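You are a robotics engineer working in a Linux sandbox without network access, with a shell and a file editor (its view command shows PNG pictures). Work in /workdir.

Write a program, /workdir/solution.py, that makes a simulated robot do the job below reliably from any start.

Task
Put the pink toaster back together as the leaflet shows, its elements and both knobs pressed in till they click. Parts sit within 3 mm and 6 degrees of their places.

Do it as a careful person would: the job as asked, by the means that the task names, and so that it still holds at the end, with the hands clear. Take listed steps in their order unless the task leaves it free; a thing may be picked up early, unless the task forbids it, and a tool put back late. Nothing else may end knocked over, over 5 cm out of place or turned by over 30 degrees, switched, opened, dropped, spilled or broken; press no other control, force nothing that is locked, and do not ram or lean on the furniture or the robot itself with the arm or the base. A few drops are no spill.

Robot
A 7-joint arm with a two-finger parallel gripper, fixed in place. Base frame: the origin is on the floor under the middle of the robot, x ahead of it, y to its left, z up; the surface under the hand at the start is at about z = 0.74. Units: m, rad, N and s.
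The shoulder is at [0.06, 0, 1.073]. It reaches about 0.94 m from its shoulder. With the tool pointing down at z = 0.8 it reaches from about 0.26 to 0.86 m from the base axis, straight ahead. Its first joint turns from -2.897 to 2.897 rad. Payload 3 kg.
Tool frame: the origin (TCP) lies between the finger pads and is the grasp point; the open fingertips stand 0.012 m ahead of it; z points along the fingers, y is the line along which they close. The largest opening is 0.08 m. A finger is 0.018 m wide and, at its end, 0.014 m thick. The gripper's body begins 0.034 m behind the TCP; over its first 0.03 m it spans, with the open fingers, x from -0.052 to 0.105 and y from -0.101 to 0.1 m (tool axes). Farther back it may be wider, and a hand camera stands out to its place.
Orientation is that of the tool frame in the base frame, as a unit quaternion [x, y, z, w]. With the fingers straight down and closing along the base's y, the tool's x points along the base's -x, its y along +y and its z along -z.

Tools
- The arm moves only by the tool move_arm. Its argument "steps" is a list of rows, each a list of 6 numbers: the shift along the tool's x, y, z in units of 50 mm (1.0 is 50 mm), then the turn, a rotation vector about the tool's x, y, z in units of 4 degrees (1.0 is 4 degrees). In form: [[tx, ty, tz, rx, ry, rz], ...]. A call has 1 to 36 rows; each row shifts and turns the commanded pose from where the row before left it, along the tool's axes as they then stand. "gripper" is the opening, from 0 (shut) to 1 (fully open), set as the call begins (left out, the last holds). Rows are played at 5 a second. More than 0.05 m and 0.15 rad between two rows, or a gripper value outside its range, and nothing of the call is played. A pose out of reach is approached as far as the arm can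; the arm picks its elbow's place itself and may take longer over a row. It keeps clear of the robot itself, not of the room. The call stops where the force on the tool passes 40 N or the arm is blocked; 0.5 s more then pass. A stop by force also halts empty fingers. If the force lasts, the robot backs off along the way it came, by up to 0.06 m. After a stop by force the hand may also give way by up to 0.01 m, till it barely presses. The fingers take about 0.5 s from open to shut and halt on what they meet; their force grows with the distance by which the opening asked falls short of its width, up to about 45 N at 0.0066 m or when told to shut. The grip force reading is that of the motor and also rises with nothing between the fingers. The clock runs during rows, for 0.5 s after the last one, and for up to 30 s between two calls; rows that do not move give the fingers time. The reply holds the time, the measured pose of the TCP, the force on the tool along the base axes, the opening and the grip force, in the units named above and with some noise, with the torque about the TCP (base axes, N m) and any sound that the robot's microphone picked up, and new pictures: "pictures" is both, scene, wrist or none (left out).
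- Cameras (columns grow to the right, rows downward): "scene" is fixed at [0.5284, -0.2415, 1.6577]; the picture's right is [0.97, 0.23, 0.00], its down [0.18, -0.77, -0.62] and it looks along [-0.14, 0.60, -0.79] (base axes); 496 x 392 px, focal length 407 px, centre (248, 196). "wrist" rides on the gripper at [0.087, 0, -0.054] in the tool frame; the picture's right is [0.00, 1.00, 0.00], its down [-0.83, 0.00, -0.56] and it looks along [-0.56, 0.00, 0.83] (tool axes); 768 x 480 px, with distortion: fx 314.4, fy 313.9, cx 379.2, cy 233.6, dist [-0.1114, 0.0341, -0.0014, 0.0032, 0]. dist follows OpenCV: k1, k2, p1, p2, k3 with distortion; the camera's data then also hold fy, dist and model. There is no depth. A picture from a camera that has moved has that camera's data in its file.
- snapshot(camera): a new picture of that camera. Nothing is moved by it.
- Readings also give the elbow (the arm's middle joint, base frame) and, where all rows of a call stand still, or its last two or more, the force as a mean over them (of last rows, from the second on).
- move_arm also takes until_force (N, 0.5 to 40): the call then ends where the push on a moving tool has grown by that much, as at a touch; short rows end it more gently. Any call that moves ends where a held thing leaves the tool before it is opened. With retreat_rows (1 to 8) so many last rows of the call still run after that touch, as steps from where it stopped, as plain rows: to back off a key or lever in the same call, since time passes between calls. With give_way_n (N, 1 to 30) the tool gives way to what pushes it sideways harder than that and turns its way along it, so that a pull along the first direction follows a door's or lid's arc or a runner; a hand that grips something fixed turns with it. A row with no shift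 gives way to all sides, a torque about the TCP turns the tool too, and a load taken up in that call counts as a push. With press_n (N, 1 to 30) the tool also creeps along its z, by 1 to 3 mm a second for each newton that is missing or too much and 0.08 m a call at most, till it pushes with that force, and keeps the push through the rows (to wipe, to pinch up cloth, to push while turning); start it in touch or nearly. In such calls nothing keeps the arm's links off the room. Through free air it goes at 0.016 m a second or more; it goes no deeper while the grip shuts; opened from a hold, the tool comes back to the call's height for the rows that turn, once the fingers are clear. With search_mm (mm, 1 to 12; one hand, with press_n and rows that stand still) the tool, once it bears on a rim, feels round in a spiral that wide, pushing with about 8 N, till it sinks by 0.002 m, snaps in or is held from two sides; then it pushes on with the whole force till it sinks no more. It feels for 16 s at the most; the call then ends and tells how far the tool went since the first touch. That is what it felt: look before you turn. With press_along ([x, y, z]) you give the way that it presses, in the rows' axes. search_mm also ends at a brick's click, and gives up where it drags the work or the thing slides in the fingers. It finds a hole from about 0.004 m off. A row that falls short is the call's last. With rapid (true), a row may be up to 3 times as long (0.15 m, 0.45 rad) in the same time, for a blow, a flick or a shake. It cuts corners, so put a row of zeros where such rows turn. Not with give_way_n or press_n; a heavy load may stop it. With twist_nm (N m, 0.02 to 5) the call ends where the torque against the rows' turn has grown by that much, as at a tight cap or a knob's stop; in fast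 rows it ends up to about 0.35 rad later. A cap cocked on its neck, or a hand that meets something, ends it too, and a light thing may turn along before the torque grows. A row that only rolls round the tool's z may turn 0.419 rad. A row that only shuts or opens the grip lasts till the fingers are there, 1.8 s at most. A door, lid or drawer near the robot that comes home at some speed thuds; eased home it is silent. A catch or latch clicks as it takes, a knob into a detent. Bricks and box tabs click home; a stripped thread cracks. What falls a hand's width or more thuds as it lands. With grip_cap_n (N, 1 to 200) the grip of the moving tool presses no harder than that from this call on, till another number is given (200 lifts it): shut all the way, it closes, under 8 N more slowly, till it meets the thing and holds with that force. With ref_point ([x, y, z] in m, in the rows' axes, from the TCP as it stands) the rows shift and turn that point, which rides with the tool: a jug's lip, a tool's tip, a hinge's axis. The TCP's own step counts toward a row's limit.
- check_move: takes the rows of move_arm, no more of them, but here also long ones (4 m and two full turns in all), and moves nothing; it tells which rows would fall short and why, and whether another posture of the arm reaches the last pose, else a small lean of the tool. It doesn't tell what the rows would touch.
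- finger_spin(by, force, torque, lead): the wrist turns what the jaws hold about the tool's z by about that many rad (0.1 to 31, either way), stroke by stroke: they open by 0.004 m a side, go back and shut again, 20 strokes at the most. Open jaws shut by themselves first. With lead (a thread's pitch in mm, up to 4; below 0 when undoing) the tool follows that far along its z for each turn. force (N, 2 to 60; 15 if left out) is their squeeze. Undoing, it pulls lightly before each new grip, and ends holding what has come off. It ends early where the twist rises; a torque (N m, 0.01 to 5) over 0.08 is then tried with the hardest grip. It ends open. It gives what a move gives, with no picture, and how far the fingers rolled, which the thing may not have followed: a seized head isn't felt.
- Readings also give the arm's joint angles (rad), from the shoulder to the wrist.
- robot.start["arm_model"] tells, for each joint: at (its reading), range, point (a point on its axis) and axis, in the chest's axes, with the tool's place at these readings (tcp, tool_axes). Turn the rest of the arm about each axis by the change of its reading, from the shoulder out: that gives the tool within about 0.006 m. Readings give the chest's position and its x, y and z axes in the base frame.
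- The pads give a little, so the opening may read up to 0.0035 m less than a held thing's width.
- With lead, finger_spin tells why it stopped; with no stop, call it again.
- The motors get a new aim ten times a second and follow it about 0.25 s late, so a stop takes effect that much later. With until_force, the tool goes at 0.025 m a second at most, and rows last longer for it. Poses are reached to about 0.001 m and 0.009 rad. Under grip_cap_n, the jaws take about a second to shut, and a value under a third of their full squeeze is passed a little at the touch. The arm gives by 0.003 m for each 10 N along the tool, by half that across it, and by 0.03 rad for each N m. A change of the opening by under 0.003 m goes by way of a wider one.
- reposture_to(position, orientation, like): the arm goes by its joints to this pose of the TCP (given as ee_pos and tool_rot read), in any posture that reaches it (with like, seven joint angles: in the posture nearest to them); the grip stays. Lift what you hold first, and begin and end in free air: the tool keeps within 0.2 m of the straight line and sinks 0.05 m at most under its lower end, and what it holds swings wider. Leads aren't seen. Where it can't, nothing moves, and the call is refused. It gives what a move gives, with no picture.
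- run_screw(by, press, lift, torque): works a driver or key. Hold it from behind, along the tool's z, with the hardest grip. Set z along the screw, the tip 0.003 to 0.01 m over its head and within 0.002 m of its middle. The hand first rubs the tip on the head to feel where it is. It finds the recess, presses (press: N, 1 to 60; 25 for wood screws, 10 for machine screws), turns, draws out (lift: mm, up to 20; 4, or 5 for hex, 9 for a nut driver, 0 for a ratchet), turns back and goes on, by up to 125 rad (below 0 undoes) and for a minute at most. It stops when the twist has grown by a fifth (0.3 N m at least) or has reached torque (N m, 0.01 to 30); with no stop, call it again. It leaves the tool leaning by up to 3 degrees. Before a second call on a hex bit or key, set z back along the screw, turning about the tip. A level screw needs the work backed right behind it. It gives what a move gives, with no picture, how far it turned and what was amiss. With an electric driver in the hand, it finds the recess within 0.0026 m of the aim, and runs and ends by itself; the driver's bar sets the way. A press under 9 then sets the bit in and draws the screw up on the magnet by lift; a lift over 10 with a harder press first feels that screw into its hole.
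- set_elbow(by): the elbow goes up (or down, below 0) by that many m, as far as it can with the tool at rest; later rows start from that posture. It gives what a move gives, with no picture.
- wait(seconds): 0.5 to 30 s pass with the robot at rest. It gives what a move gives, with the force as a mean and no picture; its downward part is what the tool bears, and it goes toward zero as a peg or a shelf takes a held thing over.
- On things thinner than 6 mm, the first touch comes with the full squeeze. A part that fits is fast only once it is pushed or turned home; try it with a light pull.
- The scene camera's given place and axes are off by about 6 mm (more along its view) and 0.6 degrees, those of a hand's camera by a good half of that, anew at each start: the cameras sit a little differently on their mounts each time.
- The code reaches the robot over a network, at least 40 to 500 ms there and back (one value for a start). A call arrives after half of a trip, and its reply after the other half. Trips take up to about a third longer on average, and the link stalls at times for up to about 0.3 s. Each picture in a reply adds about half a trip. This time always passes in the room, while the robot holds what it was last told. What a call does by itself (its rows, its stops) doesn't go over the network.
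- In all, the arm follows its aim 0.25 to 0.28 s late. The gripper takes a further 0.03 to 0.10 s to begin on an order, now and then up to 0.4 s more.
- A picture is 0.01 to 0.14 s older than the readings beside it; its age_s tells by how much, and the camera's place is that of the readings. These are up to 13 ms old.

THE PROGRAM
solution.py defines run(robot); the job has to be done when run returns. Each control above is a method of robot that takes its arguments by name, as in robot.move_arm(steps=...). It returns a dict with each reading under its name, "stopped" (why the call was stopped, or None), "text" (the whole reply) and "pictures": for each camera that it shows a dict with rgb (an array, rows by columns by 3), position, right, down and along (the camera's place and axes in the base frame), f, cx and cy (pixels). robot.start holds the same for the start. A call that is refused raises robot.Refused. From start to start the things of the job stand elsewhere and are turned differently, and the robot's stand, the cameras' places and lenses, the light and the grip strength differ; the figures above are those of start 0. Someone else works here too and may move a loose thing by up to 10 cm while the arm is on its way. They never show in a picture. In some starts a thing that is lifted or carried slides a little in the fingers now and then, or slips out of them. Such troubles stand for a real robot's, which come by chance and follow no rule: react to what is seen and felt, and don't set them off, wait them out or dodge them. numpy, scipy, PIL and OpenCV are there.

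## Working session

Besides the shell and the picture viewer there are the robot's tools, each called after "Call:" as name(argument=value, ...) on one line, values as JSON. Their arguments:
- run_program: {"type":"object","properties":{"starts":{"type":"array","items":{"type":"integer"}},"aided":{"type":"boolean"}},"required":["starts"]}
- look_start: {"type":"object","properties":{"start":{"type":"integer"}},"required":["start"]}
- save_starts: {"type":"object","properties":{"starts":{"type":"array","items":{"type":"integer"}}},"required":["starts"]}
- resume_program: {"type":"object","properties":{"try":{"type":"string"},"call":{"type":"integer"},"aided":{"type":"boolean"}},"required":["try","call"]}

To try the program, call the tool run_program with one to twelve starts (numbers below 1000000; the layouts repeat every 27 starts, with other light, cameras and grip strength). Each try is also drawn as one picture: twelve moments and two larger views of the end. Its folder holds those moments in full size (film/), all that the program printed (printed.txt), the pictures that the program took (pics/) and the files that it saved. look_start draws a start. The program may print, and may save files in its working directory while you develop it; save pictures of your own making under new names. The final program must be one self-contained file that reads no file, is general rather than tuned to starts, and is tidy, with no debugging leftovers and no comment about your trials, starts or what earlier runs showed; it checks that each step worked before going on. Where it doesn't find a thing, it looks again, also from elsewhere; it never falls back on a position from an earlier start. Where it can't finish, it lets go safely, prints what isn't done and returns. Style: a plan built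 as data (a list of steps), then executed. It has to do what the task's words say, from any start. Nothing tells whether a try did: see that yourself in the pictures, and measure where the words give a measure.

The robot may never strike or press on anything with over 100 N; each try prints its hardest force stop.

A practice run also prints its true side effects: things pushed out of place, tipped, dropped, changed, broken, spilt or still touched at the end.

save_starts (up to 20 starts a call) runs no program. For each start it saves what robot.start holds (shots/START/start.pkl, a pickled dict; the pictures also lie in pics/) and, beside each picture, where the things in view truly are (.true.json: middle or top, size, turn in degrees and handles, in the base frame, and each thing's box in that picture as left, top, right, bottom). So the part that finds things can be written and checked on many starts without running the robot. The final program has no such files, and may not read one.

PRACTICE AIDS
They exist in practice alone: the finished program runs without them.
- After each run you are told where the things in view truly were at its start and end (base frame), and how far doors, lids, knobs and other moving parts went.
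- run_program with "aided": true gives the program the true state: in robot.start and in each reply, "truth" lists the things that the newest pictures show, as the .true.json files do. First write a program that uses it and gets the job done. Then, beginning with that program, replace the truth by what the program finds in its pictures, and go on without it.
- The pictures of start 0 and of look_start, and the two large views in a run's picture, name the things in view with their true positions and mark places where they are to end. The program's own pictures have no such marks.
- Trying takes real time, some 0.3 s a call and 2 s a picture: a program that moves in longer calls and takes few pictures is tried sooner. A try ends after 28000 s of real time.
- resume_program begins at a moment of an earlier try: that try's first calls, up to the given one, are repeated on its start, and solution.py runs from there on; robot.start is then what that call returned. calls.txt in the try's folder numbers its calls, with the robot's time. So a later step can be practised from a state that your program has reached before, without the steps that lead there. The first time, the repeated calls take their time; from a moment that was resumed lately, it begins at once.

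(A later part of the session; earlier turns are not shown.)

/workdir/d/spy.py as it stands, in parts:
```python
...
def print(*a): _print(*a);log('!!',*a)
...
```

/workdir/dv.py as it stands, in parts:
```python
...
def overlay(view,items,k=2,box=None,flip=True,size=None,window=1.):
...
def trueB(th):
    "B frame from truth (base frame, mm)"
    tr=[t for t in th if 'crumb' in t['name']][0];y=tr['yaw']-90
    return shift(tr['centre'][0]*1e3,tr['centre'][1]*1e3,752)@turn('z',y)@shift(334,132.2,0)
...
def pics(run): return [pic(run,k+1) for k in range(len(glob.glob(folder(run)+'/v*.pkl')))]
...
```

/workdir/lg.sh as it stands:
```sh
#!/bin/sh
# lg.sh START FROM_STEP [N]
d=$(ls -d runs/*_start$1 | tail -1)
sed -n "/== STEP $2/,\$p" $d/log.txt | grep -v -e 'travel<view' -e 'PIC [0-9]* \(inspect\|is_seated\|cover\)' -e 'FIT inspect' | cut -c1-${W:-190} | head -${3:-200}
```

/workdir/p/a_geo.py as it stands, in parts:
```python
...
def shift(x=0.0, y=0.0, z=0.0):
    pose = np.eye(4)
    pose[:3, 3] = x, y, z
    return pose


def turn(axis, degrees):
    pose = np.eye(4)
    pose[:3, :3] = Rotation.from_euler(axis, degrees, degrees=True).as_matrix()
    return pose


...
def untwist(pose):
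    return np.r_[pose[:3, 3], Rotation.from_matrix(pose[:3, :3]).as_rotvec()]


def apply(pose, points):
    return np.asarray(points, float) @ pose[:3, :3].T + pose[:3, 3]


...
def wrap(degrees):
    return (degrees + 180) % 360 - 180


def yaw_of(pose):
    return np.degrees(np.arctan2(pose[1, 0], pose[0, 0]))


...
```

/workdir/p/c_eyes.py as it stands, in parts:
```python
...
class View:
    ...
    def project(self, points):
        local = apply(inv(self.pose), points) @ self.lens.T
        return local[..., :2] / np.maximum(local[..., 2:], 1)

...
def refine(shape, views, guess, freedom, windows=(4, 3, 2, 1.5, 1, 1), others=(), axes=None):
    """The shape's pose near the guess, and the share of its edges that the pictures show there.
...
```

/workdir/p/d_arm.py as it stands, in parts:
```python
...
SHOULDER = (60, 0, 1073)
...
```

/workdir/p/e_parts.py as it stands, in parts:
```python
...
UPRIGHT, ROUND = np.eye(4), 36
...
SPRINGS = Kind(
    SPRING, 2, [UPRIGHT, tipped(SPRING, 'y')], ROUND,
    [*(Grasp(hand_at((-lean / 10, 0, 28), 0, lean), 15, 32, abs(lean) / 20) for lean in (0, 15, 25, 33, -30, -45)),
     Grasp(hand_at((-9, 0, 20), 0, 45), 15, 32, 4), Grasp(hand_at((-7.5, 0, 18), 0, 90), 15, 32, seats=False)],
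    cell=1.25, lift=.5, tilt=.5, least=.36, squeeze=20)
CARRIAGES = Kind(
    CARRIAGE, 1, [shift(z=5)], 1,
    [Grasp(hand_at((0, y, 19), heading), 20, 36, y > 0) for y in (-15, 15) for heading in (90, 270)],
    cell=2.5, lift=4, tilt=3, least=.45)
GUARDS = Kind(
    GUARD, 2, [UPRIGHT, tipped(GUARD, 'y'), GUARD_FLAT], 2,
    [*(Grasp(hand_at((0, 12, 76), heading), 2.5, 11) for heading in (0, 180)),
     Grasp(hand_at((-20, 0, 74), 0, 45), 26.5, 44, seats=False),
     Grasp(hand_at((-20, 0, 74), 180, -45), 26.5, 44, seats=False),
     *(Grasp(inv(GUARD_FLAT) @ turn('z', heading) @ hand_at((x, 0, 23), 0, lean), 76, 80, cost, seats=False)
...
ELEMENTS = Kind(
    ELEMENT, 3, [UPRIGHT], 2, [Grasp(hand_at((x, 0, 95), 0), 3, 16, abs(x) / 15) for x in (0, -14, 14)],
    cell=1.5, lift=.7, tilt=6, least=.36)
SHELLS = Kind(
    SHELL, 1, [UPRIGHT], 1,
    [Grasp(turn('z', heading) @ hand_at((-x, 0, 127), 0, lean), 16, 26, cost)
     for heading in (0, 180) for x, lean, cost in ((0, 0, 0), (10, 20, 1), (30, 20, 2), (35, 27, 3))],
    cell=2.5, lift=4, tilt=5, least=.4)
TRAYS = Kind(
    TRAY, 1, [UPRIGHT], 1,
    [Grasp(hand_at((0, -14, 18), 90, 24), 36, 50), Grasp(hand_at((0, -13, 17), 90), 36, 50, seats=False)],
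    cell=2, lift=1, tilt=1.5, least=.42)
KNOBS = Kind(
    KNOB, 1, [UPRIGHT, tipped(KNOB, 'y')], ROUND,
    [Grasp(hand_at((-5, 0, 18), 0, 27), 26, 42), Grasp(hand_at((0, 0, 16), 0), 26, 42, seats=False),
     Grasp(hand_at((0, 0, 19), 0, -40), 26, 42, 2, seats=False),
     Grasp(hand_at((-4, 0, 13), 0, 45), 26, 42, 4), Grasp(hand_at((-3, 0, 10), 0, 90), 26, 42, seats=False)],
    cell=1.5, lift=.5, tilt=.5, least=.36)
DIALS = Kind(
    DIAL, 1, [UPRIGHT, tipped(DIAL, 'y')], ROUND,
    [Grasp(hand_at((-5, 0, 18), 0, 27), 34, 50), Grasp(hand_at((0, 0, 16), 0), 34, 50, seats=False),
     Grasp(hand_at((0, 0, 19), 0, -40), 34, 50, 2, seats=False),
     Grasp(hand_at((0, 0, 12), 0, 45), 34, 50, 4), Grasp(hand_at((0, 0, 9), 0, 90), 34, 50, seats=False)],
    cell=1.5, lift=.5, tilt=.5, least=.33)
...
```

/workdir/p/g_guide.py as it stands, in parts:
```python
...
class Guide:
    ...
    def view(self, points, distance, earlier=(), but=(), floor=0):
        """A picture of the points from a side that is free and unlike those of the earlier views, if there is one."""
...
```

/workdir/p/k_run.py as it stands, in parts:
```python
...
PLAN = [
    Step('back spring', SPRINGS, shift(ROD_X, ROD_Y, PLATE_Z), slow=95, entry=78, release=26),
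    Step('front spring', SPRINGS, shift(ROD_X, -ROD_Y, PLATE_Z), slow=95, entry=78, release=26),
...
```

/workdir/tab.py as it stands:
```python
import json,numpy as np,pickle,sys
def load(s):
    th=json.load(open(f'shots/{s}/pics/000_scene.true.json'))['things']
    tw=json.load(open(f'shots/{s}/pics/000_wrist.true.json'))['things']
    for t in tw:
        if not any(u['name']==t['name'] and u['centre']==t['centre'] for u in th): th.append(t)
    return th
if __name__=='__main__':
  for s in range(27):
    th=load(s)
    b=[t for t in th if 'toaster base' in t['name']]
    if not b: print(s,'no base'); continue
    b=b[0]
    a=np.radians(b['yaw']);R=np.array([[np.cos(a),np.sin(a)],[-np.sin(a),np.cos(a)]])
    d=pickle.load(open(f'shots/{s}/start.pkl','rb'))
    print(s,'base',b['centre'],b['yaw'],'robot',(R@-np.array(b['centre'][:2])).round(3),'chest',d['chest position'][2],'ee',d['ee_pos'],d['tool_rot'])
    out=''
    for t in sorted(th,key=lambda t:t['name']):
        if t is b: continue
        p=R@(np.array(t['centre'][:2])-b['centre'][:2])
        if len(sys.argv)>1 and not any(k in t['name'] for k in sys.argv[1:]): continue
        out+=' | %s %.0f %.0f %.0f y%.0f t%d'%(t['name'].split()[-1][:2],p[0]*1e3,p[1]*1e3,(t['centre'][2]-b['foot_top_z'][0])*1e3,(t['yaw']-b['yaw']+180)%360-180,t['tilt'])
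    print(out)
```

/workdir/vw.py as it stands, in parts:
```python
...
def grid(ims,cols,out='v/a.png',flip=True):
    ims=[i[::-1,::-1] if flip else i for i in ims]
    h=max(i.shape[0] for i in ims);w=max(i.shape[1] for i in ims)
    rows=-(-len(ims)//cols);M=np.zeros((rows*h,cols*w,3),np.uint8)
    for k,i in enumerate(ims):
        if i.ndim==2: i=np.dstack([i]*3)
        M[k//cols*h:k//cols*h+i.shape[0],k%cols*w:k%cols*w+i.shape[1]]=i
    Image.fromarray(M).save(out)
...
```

```bash
cd /workdir; cat dv.py fitdim.py vw.py t12.py; ls runs | tail -30
```

```text
"dev helpers; loads the program's parts"
import glob,pickle,json,time,sys,os
for f in sorted(glob.glob('/workdir/p/*.py')): exec(compile(open(f).read(),f,'exec'))
from vw import L,grid,zoom
import tab
np.set_printoptions(suppress=True,linewidth=200,precision=2)
def rgb(view): return (np.exp(view.image)-20).clip(0,255).astype(np.uint8)
def overlay(view,items,k=2,box=None,flip=True,size=None,window=1.):
    "items: (shape,pose); green = matched samples, red = not"
    im=rgb(view)*(.6+.4*view.usable[...,None]);im=im.astype(np.uint8)
    if box is None:
        if size:
            c=view.project(apply(items[0][1],items[0][0].middle));box=[int(c[0]-size[0]/2),int(c[1]-size[1]/2),int(c[0]+size[0]/2),int(c[1]+size[1]/2)]
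        else: box=[0,0,im.shape[1],im.shape[0]]
    M=np.array([[k,0,-box[0]*k+(k-1)/2],[0,k,-box[1]*k+(k-1)/2]],float)
    im=cv2.warpAffine(im,M,(int((box[2]-box[0])*k),int((box[3]-box[1])*k)),flags=cv2.INTER_CUBIC)
    for sh,P in items:
        own,pl,st=match(view,sh,P,window)
        if not len(own): continue
        d=misfit(inv(view.pose)@P,own,pl)[0];uv=view.project(apply(P,own))@M[:,:2].T+M[:,2]
        for (u,v),e,s in zip(uv,d,st): cv2.circle(im,(int(u*16),int(v*16)),16,(0,255,0) if abs(e)<.8 and s>.3 else (0,160,255) if s>.3 and abs(e)<2 else (255,0,255),-1,cv2.LINE_AA,4)
    return np.ascontiguousarray(im[::-1,::-1]) if flip else im
def pr(P):
    return '%s rv%s'%(P[:3,3].round(1),Rotation.from_matrix(P[:3,:3]).as_euler('ZYX',degrees=True).round(1))
def trueB(th):
    "B frame from truth (base frame, mm)"
    tr=[t for t in th if 'crumb' in t['name']][0];y=tr['yaw']-90
    return shift(tr['centre'][0]*1e3,tr['centre'][1]*1e3,752)@turn('z',y)@shift(334,132.2,0)
def oldview(n,B=None,mount=np.eye(4)):
    p=L(n);C=camera_pose(p);v=View(p,C@mount if B is None else inv(B)@C@mount)
    W=p['W'].copy();W[:3,3]*=1e3;T=p['T'].copy()
    if abs(T[:3,3]).max()<2: T[:3,3]*=1e3
    v.hand=W@T if B is None else inv(B)@W@T
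    return v.without([(fingers(round(p.get('width',.08)*1e3)),v.hand)],7)
W2=shift(627.4,233,752)@turn('z',-90)
def folder(run): return sorted(glob.glob(f'/workdir/runs/*_start{run}' if isinstance(run,int) else f'/workdir/runs/{run}*'))[-1]
def pic(run,k):
    p=L(folder(run)+'/v%03d'%k);p['rgb']=cv2.imdecode(p['png'],1);return p
def pics(run): return [pic(run,k+1) for k in range(len(glob.glob(folder(run)+'/v*.pkl')))]
def view(p,frame=None,mount=None):
    frame=p['frame'] if frame is None else frame;mount=p['mount'] if mount is None else mount
    v=View(p,inv(frame)@camera_pose(p)@mount);v.hand=inv(frame)@p['hand'];return v.without([(fingers(round(p['opening'])),v.hand)],7)
def rawray(p,C,uv):
    K=np.array([[p['f'],0,p['cx']],[0,p['fy'],p['cy']],[0,0,1.]])
    x=cv2.undistortPointsIter(np.array(uv,float).reshape(-1,1,2),K,np.array(p['dist'],float),None,None,(3,50,1e-9)).ravel()
    return unit(C[:3,:3]@[*x,1])
def tri(obs):
    A=np.zeros((3,3));b=np.zeros(3)
    for c,d in obs: M=np.eye(3)-np.outer(d,d);A+=M;b+=M@c
    X=np.linalg.solve(A,b);return X,[round(float(norm(np.cross(X-c,d))),1) for c,d in obs]
"coordinate search of shape dimensions"
from dv import *
def fitdims(make,dims,sets,fr=(3,3,3,2,2,2),steps=(1,.5,.25),fixed=()):
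    dims=dict(dims)
    def ev(d,upd=False):
        sh=make(**d);t=0
        for s in sets:
            P,q=refine(sh,s[0],s[1],fr,(1.5,1),s[2] if len(s)>2 else ());t+=q
            if upd: s[1]=P
        return t/len(sets)
    ev(dims,True);best=ev(dims,True);print('start',round(best,3))
    for st in steps:
        for it in range(3):
            ch=False
            for k in dims:
                if k in fixed: continue
                for sg in (1,-1):
                    d=dict(dims);d[k]=round(d[k]+sg*st,2);q=ev(d)
                    if q>best+.001: dims,best,ch=d,q,True;best=ev(d,True);break
            if not ch: break
    print(round(best,3),dims,[pr(s[1]) for s in sets[:3]]);return dims
def tr_in(p,name,frame=None):
    frame=p['frame'] if frame is None else frame
    th=p['truth'];th=th['things'] if isinstance(th,dict) else th
    return [(apply(inv(frame),np.array(t['centre'])*1e3),wrap(t['yaw']-yaw_of(frame)),t['tilt'],t['size']) for t in th if name in t['name']]
import pickle,numpy as np,sys,cv2
from PIL import Image
def L(n): return pickle.load(open(n if n.endswith('.pkl') else n+'.pkl','rb'))
def grid(ims,cols,out='v/a.png',flip=True):
    ims=[i[::-1,::-1] if flip else i for i in ims]
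    h=max(i.shape[0] for i in ims);w=max(i.shape[1] for i in ims)
    rows=-(-len(ims)//cols);M=np.zeros((rows*h,cols*w,3),np.uint8)
    for k,i in enumerate(ims):
        if i.ndim==2: i=np.dstack([i]*3)
        M[k//cols*h:k//cols*h+i.shape[0],k%cols*w:k%cols*w+i.shape[1]]=i
    Image.fromarray(M).save(out)
def zoom(im,box,k): return cv2.resize(np.ascontiguousarray(im[box[1]:box[3],box[0]:box[2]]),None,fx=k,fy=k,interpolation=cv2.INTER_CUBIC)
from fitdim import *
import types
def fake(p):
    arm=Arm.__new__(Arm);arm.frame=p['frame'];arm.shoulder=apply(inv(arm.frame),SHOULDER);arm.aim=inv(arm.frame)@p['hand'];arm.reaches=lambda *a:True
    arm.lens=inv(p['hand'])@camera_pose(p)
    b=Bench();K={k.shape.name:k for k in KINDS};b.parts=[Part(K[n],P,f) for n,P,f in p['parts']];g=Guide(arm,b);return arm,b,g,Planner(g)
if __name__=='__main__':
  for s in (29,47):
    P=[p for p in pics(s) if p['step']=='middle element'];arm,b,g,pl=fake(P[0])
    print([pr(e.pose) for e in b.loose(ELEMENTS)])
    V=[view(p) for p in P[:2]];e=min(b.loose(ELEMENTS),key=lambda p:norm(p.middle));t=time.time();Q,q=b.fit(ELEMENTS,V,e.pose,e);print(pr(Q),q,time.time()-t,[pr(v.pose) for v in V]);e.pose=Q
    th=g.obstacles(e)
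    for H in (Q@ELEMENTS.grasps[0].pose,PLAN[5].seat@turn('z',180)@ELEMENTS.grasps[0].pose):
        print([(t[0].name,round(r,1)) for t,r in zip(th,g.room(H,hand_skin(20),th,12)) if r<12],arm.strain(H))
003_start22
004_start2
005_start2
006_start2
007_start2
008_start2
009_start2
010_start20
011_start47
012_start122
012_start151
012_start181
012_start211
012_start225
012_start27
012_start55
012_start87
013_start29
013_start32
013_start41
013_start47
014_start29
014_start47
015_start29
015_start32
015_start41
015_start49
```

View /workdir/start0/pics/000_scene.png

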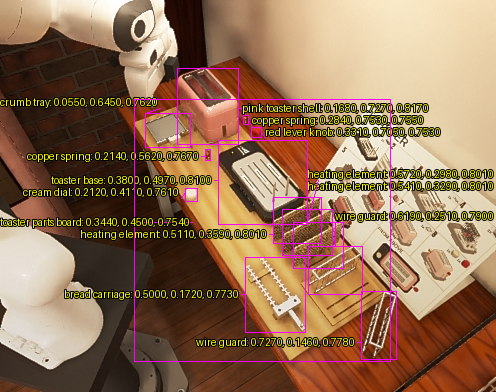

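```bash
cd /workdir; W=200 ./lg.sh 29 'front element' 120
```

```text
== STEP front element cpu 130 wall 556
INSPECT True element [274 -12 50] y90 t7 true+[0.1 0.3 -0.3] y90 t8
PLAN element seat 1 g0 [268 -12 95] h90 l0 -> [12 -42 125] h180 l0
335 t553 travel<take [267.4 -10.7 139.1] h90 l0 e[-0.5 1.4 -0.6] F[0 0 0] w16.2
336 PIC 77 take
FIT take 0.44 element [274 -53 50] y90 t7 true+[-0. 40.8 -1.2] y90 t8 d [0.2 -40.2 0.9]
337 t555 settle<take [268.2 -11.4 117.8] h90 l0 e[0.3 0.7 -0.9] F[0 0 0] w16.2
338 t556 settle<take [268.1 -13. 117.9] h90 l0 e[0.3 -0.6 -0.5] F[0 -1 0] w16.2
339 t557 settle<take [267.5 -12.1 118.2] h90 l0 e[-0.2 -0.1 -0.1] F[0 1 0] w16.2
340 t559 creep<take [267.5 -12. 94.6] h90 l0 e[-0.1 0. 0.4] F[0 0 0] w16.2
341 t560 grip<take [267.8 -12. 94.6] h90 l0 F[1 0 0] w2.3
342 t562 take<insert [268.3 -12.7 115.2] h90 l0 e[0.6 -0.7 0.8] F[1 0 0] w2.3
343 t567 travel<insert [10.7 -40.9 216.6] h180 l0 e[-0.8 1.1 -0.4] F[0 0 0] w2.3
344 PIC 78 insert HELD element [11 -41 171] y180 t0 true+[-0. -0.2 -0. ] y-180 t0
345 t568 settle<insert [10.7 -40.9 216.7] h180 l0 e[-0.8 1.1 -0.3] F[0 0 0] w2.3
346 t569 settle<insert [11.7 -41.6 216.5] h180 l0 e[-0.3 0.6 -0.4] F[0 0 -1] w2.3
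347 t573 creep<advance [11.8 -41.4 135.7] h180 l-0 e[-0.1 0.6 -1.5] F[1 0 0] w2.3
348 t574 settle<insert [12.1 -41.3 135.9] h180 l-0 e[0.6 0.7 -1.1] F[0 0 0] w2.3
349 t575 settle<insert [11.2 -42.1 136.1] h180 l-0 e[0.2 0.2 -0.5] F[0 0 0] w2.3
350 t577 creep<advance [11. -42.2 127.7] h180 l-0 e[-0.1 0.1 -0.6] F[0 0 -1] w2.3
351 t579 creep<advance [11.7 -41.6 125.8] h180 l0 e[0.7 0.7 2.4] F[1 0 -1] w2.3 stopped in row 4: TOUCH ['snap']
352 t580 creep<advance [11.6 -41.6 125.7] h180 l0 e[0.6 0.7 2.3] F[5 2 4] w2.3
353 t582 creep<advance [10.8 -42.3 126.2] h180 l-0 e[-0.2 -0.1 13.6] F[1 0 2] w2.3 stopped in row 10: TOUCH ['pop']
354 t585 creep<advance [11. -42.7 125.6] h180 l-0 e[-0. -0.5 13. ] F[1 1 2] w2.3 stopped in row 10: TOUCH
355 t586 let_go<insert [11.5 -41.9 125.5] h180 l0 e[0.5 0.8 -0.1] F[3 2 0] w2.3 ['snap']
356 t588 grip<let_go [11.5 -41.8 125.5] h180 l0 F[0 0 0] w11.2
357 t590 insert<work_toward [9.9 -42.7 165.4] h180 l-0 e[-1.2 -0.3 -0.2] F[0 0 0] w11.2
FIT is_seated 0.52 element [12 -39 79] y1 t3 true+[-0.2 -2.6 1.1] y-180 t0 d [-1.2 4.6 -0.4]
== STEP shell cpu 133 wall 609
INSPECT True shell [-311 5 65] y-0 t1 true+[-0.3 1. -0.1] y0 t0
PLAN shell seat 1 g5 [-302 6 127] h180 l19 -> [34 0 157] h180 l20
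372 t608 travel<take [-301.9 6. 172.9] h180 l20 e[-0.2 0.1 0.5] F[0 0 0] w26.1
373 PIC 83 take
FIT take 0.60 shell [-311 6 66] y-0 t1 true+[0.1 0.4 -0.4] y0 t0 d [-0.6 2. 0.2]
374 t610 settle<take [-301.8 6. 151.9] h180 l20 e[-0.1 0.1 0.5] F[0 0 0] w26.1
375 t612 creep<take [-301.7 5.8 127.6] h180 l20 e[0. -0.1 0. ] F[0 1 -1] w26.1
376 t614 grip<take [-301.4 6.2 127.6] h180 l19 F[1 1 0] w15.8
377 t615 take<insert [-302.1 5.8 147.9] h180 l19 e[-0.5 -0.2 0.3] F[0 -1 -4] w15.8
378 t619 travel<insert [33.4 -0.1 274. ] h180 l20 e[-0.4 -0.1 1.8] F[0 0 -4] w15.8
379 PIC 84 insert HELD shell [23 0 212] y0 t0 true+[0.1 -0.6 -0.5] y0 t0
380 t620 settle<insert [33.4 -0.1 274. ] h180 l20 e[-0.4 -0.1 1.8] F[0 0 -4] w15.8
381 t622 settle<insert [33.6 1.4 273.8] h180 l20 e[-0. 0.8 1.6] F[0 1 -3] w15.8
382 t623 settle<insert [33.3 -0.3 273.8] h180 l20 e[-0.1 -0.4 1.6] F[0 0 -2] w15.8
383 t624 settle<insert [33.3 -0.3 273.8] h180 l20 e[0.1 -1. 1.6] F[0 0 -3] w15.8
384 t625 settle<insert [33. 1.4 273.8] h180 l20 e[-0.1 0. 1.6] F[0 1 -2] w15.8
385 t629 creep<advance [32.5 0.9 203. ] h180 l20 e[-0.6 -0.5 35.4] F[0 -1 -3] w15.8 stopped in row 17: TOUCH
386 t631 creep<advance [33.6 1.7 167.1] h180 l21 e[0.5 0.3 -0.5] F[0 0 -3] w15.8
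387 t632 settle<insert [34.3 1. 168.9] h180 l20 e[0.5 1. -0.3] F[-1 0 -3] w15.8
388 t633 settle<insert [34.9 -0. 168.7] h180 l20 e[1. 0.8 -0.5] F[-1 -1 -3] w15.8
389 t635 creep<advance [34. -1.2 161.1] h180 l21 e[0.1 -0.4 0.5] F[-1 0 -4] w15.8
390 t636 creep<advance [33.6 -0.2 157.4] h180 l20 e[-0.3 0.6 2.8] F[-1 0 1] w15.8
391 t637 let_go<insert [33.6 -0.4 157.4] h180 l20 e[0. -0.2 0. ] F[-1 -1 0] w15.8
392 t639 grip<let_go [33.6 -0.4 157.4] h180 l20 F[0 0 0] w24.0
393 t641 insert<work_toward [34.4 -0.3 196.1] h180 l20 e[0.8 0. -1.3] F[0 0 0] w24.0
FIT is_seated 0.61 shell [25 -2 95] y0 t1 true+[0.2 0.8 0.1] y0 t0 d [1.5 -3. 0.1]
== STEP crumb tray cpu 136 wall 653
INSPECT True tray [-332 -132 9] y90 t0 true+[-0.9 0.2 1.7] y90 t0
PLAN tray seat 1 None
PLAN tray seat 1 ['knob'] None
PLAN tray seat 1 ['dial'] None
PLAN tray park 31 g1 [-274 -132 16] h180 l-0 -> [-360 -198 17] h90 l0
408 t670 travel<take [-274.9 -132.4 61.9] h180 l-0 e[-0.9 0. 1. ] F[0 0 0] w49.7
409 PIC 89 take
FIT take 0.52 tray [-332 -132 8] y90 t1 true+[-0.8 0. 2.1] y90 t0 d [0.1 0.1 0.4]
410 t672 settle<take [-274.2 -131.9 40.7] h180 l-0 e[-0.2 0.5 0.8] F[-1 0 1] w49.7
411 t674 creep<take [-274.1 -131.8 16.6] h180 l-0 e[-0. 0.5 0.5] F[0 1 1] w49.7
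412 t675 grip<take [-274.1 -131.9 16.6] h180 l-0 F[0 0 0] w35.5
413 t677 take<set_down [-273.8 -131.6 36.5] h180 l-0 e[0.3 0.5 0.1] F[1 0 -2] w35.5
414 t682 travel<set_down [-361.1 -198.2 42.4] h90 l0 e[-1.1 -0. -0.4] F[0 0 -1] w35.5
415 t683 creep<set_down [-359.5 -197.7 24.1] h90 l0 e[0.8 0.5 0.5] F[0 0 0] w35.5
416 t685 creep<set_down [-359.9 -197.6 16.7] h90 l0 e[0.2 0.4 2.9] F[0 0 3] w35.5
417 t686 let_go<set_down [-359.9 -197.6 17.3] h90 l0 e[0. 0. 0.6] F[0 -1 -1] w35.5
418 t688 grip<let_go [-359.9 -197.6 17.4] h90 l0 F[0 0 0] w43.7
419 t689 set_down<park [-359.4 -197.9 56.9] h90 l0 e[0.5 -0.3 -0.1] F[1 0 -1] w43.7
INSPECT True tray [-360 -140 9] y-0 t1 true+[-0.3 1.5 1.2] y0 t0
PLAN tray seat 1 None
PLAN tray seat 1 ['knob'] None
PLAN tray seat 1 ['dial'] None
PLAN tray park 29 g1 [-360 -198 16] h90 l0 -> [-360 -198 17] h90 l0
428 t711 travel<take [-360.1 -198. 60.3] h90 l0 e[-0.1 -0.2 -0.8] F[0 0 0] w49.7
429 PIC 92 take
FIT take 0.50 tray [-360 -139 9] y-0 t0 true+[-0.2 1.4 1.2] y0 t0 d [0.1 0. 0.3]
430 t713 settle<take [-360.1 -197.9 39.7] h90 l0 e[-0.1 -0.1 -0.4] F[0 0 0] w49.7
431 t715 creep<take [-360. -198.1 16.1] h90 l0 e[0. -0.3 0.2] F[0 -1 1] w49.7
432 t716 grip<take [-360. -198.2 16.1] h90 l0 F[0 0 0] w35.5
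433 t718 take<set_down [-359.7 -198.5 36.4] h90 l0 e[0.3 -0.5 0.4] F[0 0 -1] w35.5
434 t719 travel<set_down [-359.8 -198.7 42.1] h90 l-0 e[0.2 -0. 0. ] F[0 0 -1] w35.5
435 t721 creep<set_down [-360.2 -198.7 23.4] h90 l-0 e[-0.2 -0. 0.3] F[0 0 0] w35.5
436 t723 creep<set_down [-361.1 -198.1 16.2] h90 l0 e[-1.1 0.6 3. ] F[0 0 3] w35.5
437 t724 let_go<set_down [-361.5 -197.4 16.5] h90 l0 e[-0.4 0.7 0.3] F[0 1 -1] w35.5
438 t726 grip<let_go [-361.5 -197.4 16.7] h90 l0 F[0 0 0] w43.5
439 t727 set_down<park [-361. -197.9 56. ] h90 l0 e[0.3 -0.2 -0.4] F[0 0 0] w43.5
INSPECT True tray [-361 -139 9] y-0 t0 true+[0.2 0.8 1.1] y0 t0
PLAN tray seat 1 None
PLAN tray seat 1 ['knob'] None
PLAN tray seat 1 ['dial'] None
PLAN tray park 29 g1 [-361 -197 16] h90 l0 -> [-360 -198 17] h90 l0
448 t750 travel<take [-362.4 -197.2 61.2] h90 l0 e[-1. -0.1 0.1] F[0 0 0] w49.5
449 PIC 95 take
FIT take 0.52 tray [-362 -139 9] y-0 t0 true+[0.5 0.7 1.2] y0 t0 d [-0.4 0. 0.2]
450 t752 settle<take [-361.1 -197.2 40.7] h90 l0 e[0.3 -0.1 0.6] F[0 -1 0] w49.5
451 t754 creep<take [-361.4 -197. 16.7] h90 l0 e[-0.1 0.1 0.4] F[0 0 1] w49.5
452 t755 grip<take [-361. -196.8 16.5] h90 l0 F[0 0 0] w35.5
453 t757 take<set_down [-361.1 -197.3 36.3] h90 l0 e[0.1 -0.3 -0.1] F[1 0 0] w35.5
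454 t758 travel<set_down [-359.8 -197.6 42.2] h90 l-0 e[0.2 0.3 -0.2] F[0 0 -1] w35.5
455 t760 creep<set_down [-359.5 -197.9 23.9] h90 l-0 e[0.5 -0.1 0.5] F[0 0 0] w35.5
456 t762 creep<set_down [-359.9 -197.5 16.7] h90 l0 e[-0.1 0.4 3.2] F[-1 1 0] w35.5 stopped in row 7: TOUCH
457 t764 creep<set_down [-360.1 -197.6 16.5] h90 l0 e[-0.3 0.3 3. ] F[1 0 5] w35.5
458 t764 let_go<set_down [-360.3 -197.7 17. ] h90 l-0 e[-0.2 -0.1 0.5] F[1 0 2] w35.5
459 t766 grip<let_go [-359.7 -198.2 16.1] h90 l-0 F[0 0 0] w43.6
460 t767 set_down<park [-360.2 -197.9 56.1] h90 l-0 e[-0.2 -0.1 -0.4] F[0 -1 0] w43.6
INSPECT True tray [-361 -140 9] y0 t0 true+[0.5 1.6 1.5] y0 t0
PLAN tray seat 1 None
PLAN tray seat 1 ['knob'] None
PLAN tray seat 1 ['dial'] None
PLAN tray park 29 g1 [-360 -198 16] h90 l0 -> [-360 -198 17] h90 l0
469 t789 travel<take [-360.1 -197.3 60.4] h90 l0 e[0.1 0.6 -0.1] F[0 0 0] w49.4
470 PIC 98 take
FIT take 0.50 tray [-361 -139 9] y0 t0 true+[0.8 1.4 1.3] y0 t0 d [-0.3 0.1 0.6]
471 t791 settle<take [-360.8 -197.9 39.6] h91 l0 e[-0.6 0. 0.1] F[1 0 1] w49.4
```

```bash
cd /workdir; ls runs/015_start29 | grep -v '^v' ; ls runs/015_start29/film; cat runs/015_start29/printed.txt | tail; head -c 1500 shots/2/pics/000_scene.true.json; cat tab.py
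```

```text
calls.txt
film
film.png
log.txt
pics
printed.txt
prof.txt
solution.py
00_0s.png
01_37s.png
02_60s.png
03_132s.png
04_167s.png
05_238s.png
06_300s.png
07_420s.png
08_522s.png
09_718s.png
10_840s.png
11_932s.png
crumb tray: the fingers met something beside the tray
EXC
{"time_s": 0.0, "things": [{"name": "copper spring", "centre": [0.614, 0.391, 0.767], "size": [0.015, 0.015, 0.03], "yaw": 87.0, "tilt": 0, "foot_top_z": [0.752, 0.782]}, {"name": "copper spring", "centre": [0.445, 0.263, 0.767], "size": [0.015, 0.015, 0.03], "yaw": 38.0, "tilt": 0, "foot_top_z": [0.752, 0.782], "box": [180, 178, 187, 190]}, {"name": "bread carriage", "centre": [0.475, -0.082, 0.773], "size": [0.2, 0.062, 0.026], "yaw": -90.0, "tilt": 0, "foot_top_z": [0.76, 0.786], "box": [237, 239, 306, 312]}, {"name": "wire guard", "centre": [0.615, -0.11, 0.79], "size": [0.124, 0.027, 0.076], "yaw": 0.0, "tilt": 0, "foot_top_z": [0.752, 0.828], "box": [307, 220, 364, 274]}, {"name": "wire guard", "centre": [0.615, -0.18, 0.79], "size": [0.124, 0.027, 0.076], "yaw": 0.0, "tilt": 0, "foot_top_z": [0.752, 0.828], "box": [328, 242, 388, 299]}, {"name": "pink toaster shell", "centre": [0.633, 0.545, 0.817], "size": [0.21, 0.115, 0.13], "yaw": -90.0, "tilt": 0, "foot_top_z": [0.752, 0.882], "box": [161, 68, 227, 132]}, {"name": "crumb tray", "centre": [0.495, 0.567, 0.762], "size": [0.108, 0.13, 0.02], "yaw": 0.0, "tilt": 0, "foot_top_z": [0.752, 0.772], "box": [127, 103, 175, 136]}, {"name": "heating element", "centre": [0.615, 0.043, 0.801], "size": [0.14, 0.003, 0.099], "yaw": 0.0, "tilt": 3, "foot_top_z": [0.752, 0.851], "box": [267, 173, 317, 224]}, {"name": "heating element", "centre": [0.615, 0.0, 0.801], "size": [0.14, 0.003, 0.099], "yaw": 0.0, "tilt": 3, "foot_top_z":import json,numpy as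 np,pickle,sys
def load(s):
    th=json.load(open(f'shots/{s}/pics/000_scene.true.json'))['things']
    tw=json.load(open(f'shots/{s}/pics/000_wrist.true.json'))['things']
    for t in tw:
        if not any(u['name']==t['name'] and u['centre']==t['centre'] for u in th): th.append(t)
    return th
if __name__=='__main__':
  for s in range(27):
    th=load(s)
    b=[t for t in th if 'toaster base' in t['name']]
    if not b: print(s,'no base'); continue
    b=b[0]
    a=np.radians(b['yaw']);R=np.array([[np.cos(a),np.sin(a)],[-np.sin(a),np.cos(a)]])
    d=pickle.load(open(f'shots/{s}/start.pkl','rb'))
    print(s,'base',b['centre'],b['yaw'],'robot',(R@-np.array(b['centre'][:2])).round(3),'chest',d['chest position'][2],'ee',d['ee_pos'],d['tool_rot'])
    out=''
    for t in sorted(th,key=lambda t:t['name']):
        if t is b: continue
        p=R@(np.array(t['centre'][:2])-b['centre'][:2])
        if len(sys.argv)>1 and not any(k in t['name'] for k in sys.argv[1:]): continue
        out+=' | %s %.0f %.0f %.0f y%.0f t%d'%(t['name'].split()[-1][:2],p[0]*1e3,p[1]*1e3,(t['centre'][2]-b['foot_top_z'][0])*1e3,(t['yaw']-b['yaw']+180)%360-180,t['tilt'])
    print(out)
```

```bash
cd /workdir; tail -22 runs/015_start29/log.txt | cut -c1-200
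```

```text
538 t903 creep<set_down [-360. -198.2 23.3] h90 l0 e[-0.2 0.2 0.3] F[0 0 -1] w35.7
539 t906 creep<set_down [-359.5 -198.3 15.9] h90 l0 e[0.4 0. 2.8] F[0 -1 1] w35.7 stopped in row 7: TOUCH
540 t907 creep<set_down [-359.7 -197.8 15.9] h90 l0 e[0.2 0.5 2.8] F[1 -1 1] w35.7 stopped in row 2: TOUCH
541 t908 let_go<set_down [-359.3 -198.3 16.2] h90 l-0 e[0.4 -0.5 0.3] F[0 0 0] w35.7
542 t910 grip<let_go [-359.5 -198.2 15.3] h90 l-0 F[0 0 0] w43.8
543 t911 set_down<park [-359.5 -198.2 55. ] h90 l-0 e[0.1 -0.2 -0.8] F[0 0 0] w43.8
545 t914 travel<view [-360.2 -162.7 159.3] h90 l-9 e[-0.4 -0.3 0.1] F[0 0 0] w79.5
546 PIC 108 inspect
548 t920 travel<view [-367.4 -149.9 160.4] h240 l-24 e[-0.4 -1. -0.3] F[0 0 0] w79.5
549 PIC 109 inspect
FIT inspect 0.56 tray [-359 -140 9] y-0 t0 true+[0.1 1. 1. ] y0 t0 d [0.3 -0.6 0.7]
INSPECT True tray [-359 -140 9] y-0 t0 true+[0.1 1. 1. ] y0 t0
PLAN tray seat 1 g0 [-359 -199 18] h90 l24 -> [23 -96 26] h90 l24
552 t927 travel<take [-359.2 -198.8 62.3] h90 l24 e[0.1 0.4 -0.2] F[0 0 0] w49.6
553 PIC 110 take
FIT take 0.55 tray [-359 -140 9] y0 t0 true+[0.2 1.4 1.1] y0 t0 d [0.1 -0.5 0.1]
554 t929 settle<take [-359.9 -199. 41.5] h90 l24 e[-0.6 0.2 -0. ] F[0 0 0] w49.6
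555 t931 creep<take [-359.6 -198.9 26.8] h90 l24 e[-0.1 0.2 9.3] F[0 -1 1] w49.6 stopped in row 6: TOUCH
556 t932 creep<take [-359.7 -198.9 26.8] h90 l24 e[-0.2 0.2 9.3] F[0 0 1] w49.6 stopped in row 3: TOUCH
!! crumb tray: the fingers met something beside the tray
113, in runcall return func(*args, **kw) File "solution.py", line 1324, in run while to_do and fitter.complete(to_do[0]): ~~~~~~~~~~~~~~~^^^^^^^^^^ File "solution.py", line 1366, in w out=old(self,*a,
END cpu 184 wall 946
```

View /workdir/runs/015_start29/film/11_932s.png

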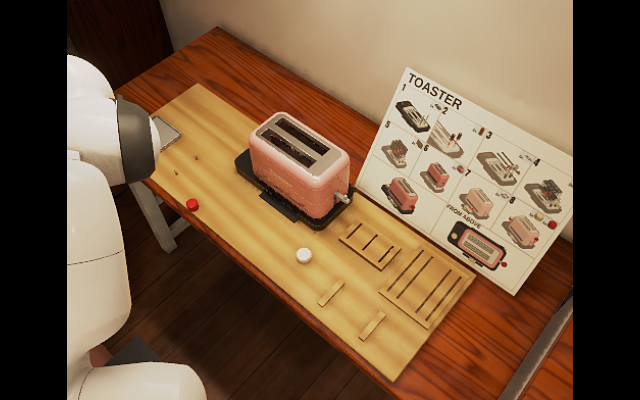

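```bash
cd /workdir; cat > t13.py <<'E'
"true layouts as benches"
from t12 import *
NAMES={'spring':SPRINGS,'carriage':CARRIAGES,'guard':GUARDS,'element':ELEMENTS,'shell':SHELLS,'tray':TRAYS,'knob':KNOBS,'dial':DIALS}
def truth_parts(th,B):
    out=[]
    for t in th:
        k=[v for n,v in NAMES.items() if n in t['name']]
        if not k: continue
        k=k[0];c=apply(inv(B),np.array(t['centre'])*1e3);y=wrap(t['yaw']-yaw_of(B));out.append((k,c,y,t['tilt'],t['size']))
    return out
if __name__=='__main__':
  for s in range(27):
    th=tab.load(s);B=trueB(th)
    print(s,'sh',apply(inv(B),SHOULDER)[:2].round().astype(int),' '.join('%s(%.0f,%.0f%s)'%(k.shape.name[:2],c[0],c[1],'' if k.symmetry==ROUND and t<5 else ' y%.0f t%d'%(y,t)) for k,c,y,t,z in sorted(truth_parts(th,B),key=lambda p:p[0].shape.name) if k in(SPRINGS,KNOBS,DIALS) or (k is GUARDS and (t>2 or c[0]>420)) or (k is SHELLS and norm(c[:2]-(-312,6))>3)))
E
python3 t13.py
```

```text
0 sh [ 126 -585] di(-58,-187) gu(494,-10 y123 t0) kn(-181,105 y26 t90) sp(-248,106) sp(-163,-78)
1 sh [ 225 -585] di(-126,97) gu(519,-18 y-23 t90) kn(-23,-185) sp(-85,-170)
2 sh [ 233 -567] di(151,-128) kn(-125,-198) sp(-158,-13) sp(-30,-182)
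3 sh [ 283 -617] di(12,-176) kn(-180,-203) sp(-159,104) sp(-114,-170)
4 sh [ 126 -535] di(-86,-199) gu(519,-51 y-120 t90) kn(-147,-141) sp(78,-201) sp(22,-175)
5 sh [ 283 -617] di(-174,-160) kn(-64,-190) sp(14,-195) sp(-143,91)
6 sh [ 233 -567] di(-167,-100) kn(-177,-198) sp(-119,-207)
7 sh [ 175 -535] di(-41,-193) gu(509,-12 y-95 t0) kn(-9,99) sp(-164,1) sp(-203,-130)
8 sh [ 283 -517] di(-154,-169) gu(506,-38 y-104 t90) kn(75,-174) sp(-164,-114) sp(-52,-177)
9 sh [ 225 -684] di(-167,-100) gu(495,-75 y-94 t0) kn(-52,-201) sp(45,-189) sp(75,-192)
10 sh [ 175 -585] di(-94,-204) gu(490,-30 y-75 t0) kn(46,-202) sp(-166,-122) sp(-121,-158)
11 sh [ 225 -585] di(105,-192) gu(473,-28 y81 t0) kn(-77,-184) sp(52,-185) sp(-177,-180)
12 sh [ 175 -535] di(-143,-173) gu(500,-129 y80 t90) kn(-35,-173) sp(-171,-49) sp(-159,-16)
13 sh [ 233 -567] di(-19,-201) gu(510,8 y-101 t90) kn(-82,-198) sp(78,-203) sp(-165,-157)
14 sh [ 126 -685] di(-228,-206) gu(506,-20 y-129 t0) kn(38,-192) sp(-198,-157)
15 sh [ 233 -467] di(4,-190) gu(510,-11 y174 t6) kn(-165,-20) sp(-115,-173) sp(-89,100)
16 sh [ 225 -585] di(-173,-75) gu(507,-20 y6 t6) kn(-13,-177) sp(-161,-30) sp(-46,94)
17 sh [ 125 -485] di(-219,-185) kn(-58,-187) sp(-123,-103) sp(-183,13)
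18 sh [ 225 -585] di(-167,-101) gu(517,-57 y-59 t90) kn(-142,-207) sp(-164,-10) sp(9,-174)
19 sh [ 175 -585] di(-46,-178) gu(512,-11 y177 t0) sp(-132,-191)
20 sh [ 125 -485] di(-169,-126) gu(521,-42 y-137 t90) kn(152,-132) sp(-171,46) sp(-160,90)
21 sh [ 175 -685] di(-167,-101) kn(-138,-191) sp(-169,51) sp(-128,-144)
22 sh [ 183 -467] di(-185,-162) gu(512,-106 y58 t90) kn(-114,-194) sh(-315,120 y-178 t7) sp(-227,-162) sp(-119,94)
23 sh [ 283 -467] di(-135,-118) kn(81,-187) sp(36,-177) sp(-181,-4)
24 sh [ 283 -467] di(141,-145) gu(492,-3 y-111 t0) kn(-146,-130) sp(-208,103) sp(3,-193)
25 sh [ 225 -585] di(-126,-177) kn(-66,-204) sp(-169,9) sp(-170,-189)
26 sh [ 233 -567] di(-167,-100) gu(500,-96 y76 t90) kn(-36,-201) sp(-178,-204) sp(-180,-21)
```

```bash
cd /workdir; cat > t14.py <<'E'
from t13 import *
ims=[]
for s in (29,32,41,49,47):
    for p in pics(s):
        if p['tag'] in('inspect','take','insert','is_seated') and p['step']=='back spring' and len(ims)<24:
            v=view(p);sp=[P for n,P,f in p['parts'] if n=='spring']
            if p['held']: P=v.hand@p['held'][1]
            else: P=min(sp,key=lambda P:norm(v.project(P[:3,3])-(420,260)))
            c=v.project(apply(P,(0,0,15)));b=[int(c[0]-50),int(c[1]-50),int(c[0]+50),int(c[1]+50)]
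            im=overlay(v,[],k=2,box=b);cv2.putText(im,'%d %s'%(s,p['tag']),(3,12),0,.45,(0,255,255));ims.append(im)
grid(ims,6,flip=False)
E
python3 t14.py
```

```text
(no output)
```

View /workdir/v/a.png

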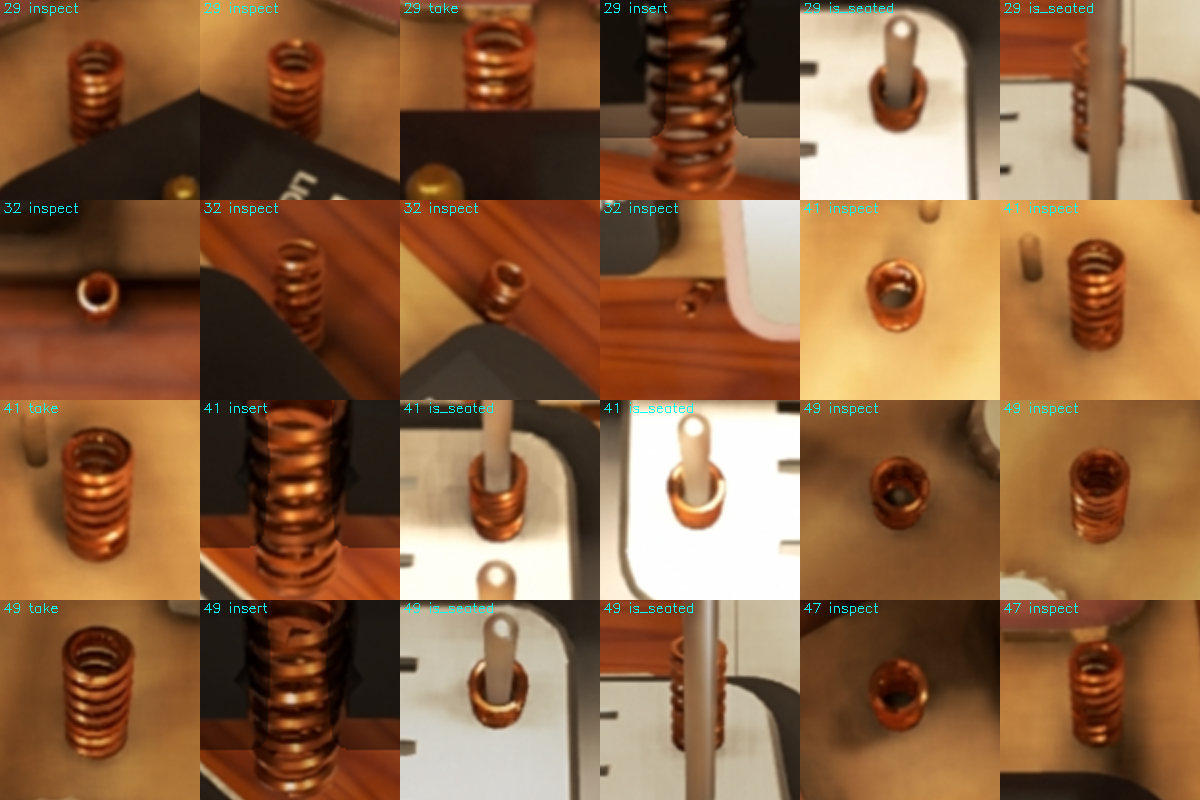

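```bash
cd /workdir; cat > t15.py <<'E'
from t13 import *
ims=[];rng=np.random.default_rng(0);seen={}
for s in (29,32,41,49,47):
    for p in pics(s):
        if p['tag']=='insert':
            v=view(p);k=NAMES[p['held'][0]];P=v.hand@p['held'][1]
            if seen.get(k,0)<2: ims.append(overlay(v,[(k.shape,P)],k=.6,flip=False))
            seen[k]=seen.get(k,0)+1
            if seen[k]>4: continue
            out=[]
            for d in [(0,0,0),(3,0,0),(0,3,0),(0,0,4),(-3,3,-4)]:
                g=v.hand@shift(d[0],0,d[1])@turn('y',d[2])@p['held'][1]
                Q,q=refine(k.shape,[v],g,(4,.3,4,.3,5,.3),(12,8,5,3,2,1.5),axes=v.hand)
                e=untwist(inv(v.hand)@Q@inv(P)@v.hand);out.append('%.1f %.1f %.1f q%.2f'%(e[0],e[2],np.degrees(e[4]),q))
            print(s,k.shape.name,' | '.join(out))
grid(ims,3,flip=False)
E
python3 t15.py
```

```text
29 spring -0.9 0.1 -1.2 q0.24 | 0.4 -0.9 -1.9 q0.23 | -2.1 1.2 -1.1 q0.26 | -1.2 -1.1 3.4 q0.25 | -3.6 3.8 -4.2 q0.25
29 spring -0.7 0.5 -0.7 q0.28 | 2.3 0.1 -0.3 q0.26 | -0.0 1.7 0.1 q0.21 | -1.4 0.5 2.1 q0.24 | -3.7 2.8 -6.2 q0.34
29 carriage 0.1 -0.9 0.3 q0.49 | 0.3 -0.9 0.3 q0.49 | 0.1 -0.8 0.3 q0.49 | 0.1 -0.9 0.4 q0.49 | -0.1 -0.7 0.2 q0.45
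29 guard -0.6 0.3 -0.2 q0.50 | -0.6 0.2 -0.2 q0.50 | -0.6 0.3 -0.1 q0.51 | -1.5 1.2 2.2 q0.41 | -2.6 4.9 -2.0 q0.34
29 guard -0.7 -0.7 0.2 q0.49 | 1.7 -0.8 -0.3 q0.38 | -0.0 -0.6 -0.1 q0.43 | 1.2 -0.2 3.7 q0.37 | -3.3 3.3 -1.3 q0.30
29 element 1.2 2.2 1.0 q0.39 | 2.6 1.2 2.1 q0.37 | 0.6 3.7 1.4 q0.36 | 0.2 0.9 4.3 q0.31 | -3.2 4.7 -3.4 q0.37
29 element -0.3 1.1 -0.9 q0.30 | 1.5 0.3 -0.6 q0.25 | -0.7 3.9 -3.0 q0.31 | -0.1 -0.1 3.2 q0.31 | -3.8 4.0 -5.4 q0.32
29 element -0.2 1.0 -0.3 q0.42 | 2.6 0.5 -0.6 q0.40 | -0.3 3.5 1.1 q0.42 | 0.1 0.7 3.3 q0.37 | -2.4 3.8 -3.0 q0.35
29 shell -0.0 -0.7 -0.8 q0.39 | 0.7 -0.9 -0.8 q0.42 | 0.6 -0.9 -0.8 q0.40 | 1.9 0.9 5.8 q0.11 | -3.1 4.0 -1.5 q0.21
41 spring -0.3 0.1 0.2 q0.30 | 2.0 0.5 0.2 q0.23 | -0.2 3.5 -0.5 q0.18 | -0.7 -0.9 4.1 q0.31 | -3.9 3.7 -4.6 q0.32
49 spring -0.5 0.7 -0.7 q0.34 | 2.1 0.9 -1.5 q0.23 | -1.1 2.8 -1.8 q0.23 | -1.5 0.4 3.3 q0.29 | -2.4 2.2 -4.3 q0.30
47 carriage -0.5 -1.4 0.2 q0.57 | -0.4 -1.3 0.1 q0.56 | 1.7 -0.9 0.4 q0.16 | -0.8 -1.1 3.1 q0.38 | -0.6 -1.2 0.1 q0.55
47 guard -0.4 -0.2 0.4 q0.52 | 1.9 -0.9 -0.8 q0.45 | -0.3 4.0 -0.0 q0.34 | -0.3 -0.3 0.5 q0.52 | -1.2 3.1 -1.3 q0.29
47 guard -0.2 -0.7 -0.1 q0.54 | 2.4 -0.7 0.1 q0.44 | -0.2 -0.5 0.0 q0.54 | -0.3 -0.6 0.3 q0.53 | -2.3 3.4 -1.9 q0.33
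47 element -0.6 0.3 0.7 q0.19 | 2.9 0.7 0.5 q0.12 | 0.4 4.2 1.1 q0.17 | -0.6 1.3 4.9 q0.29 | -1.6 4.2 -3.1 q0.11
```

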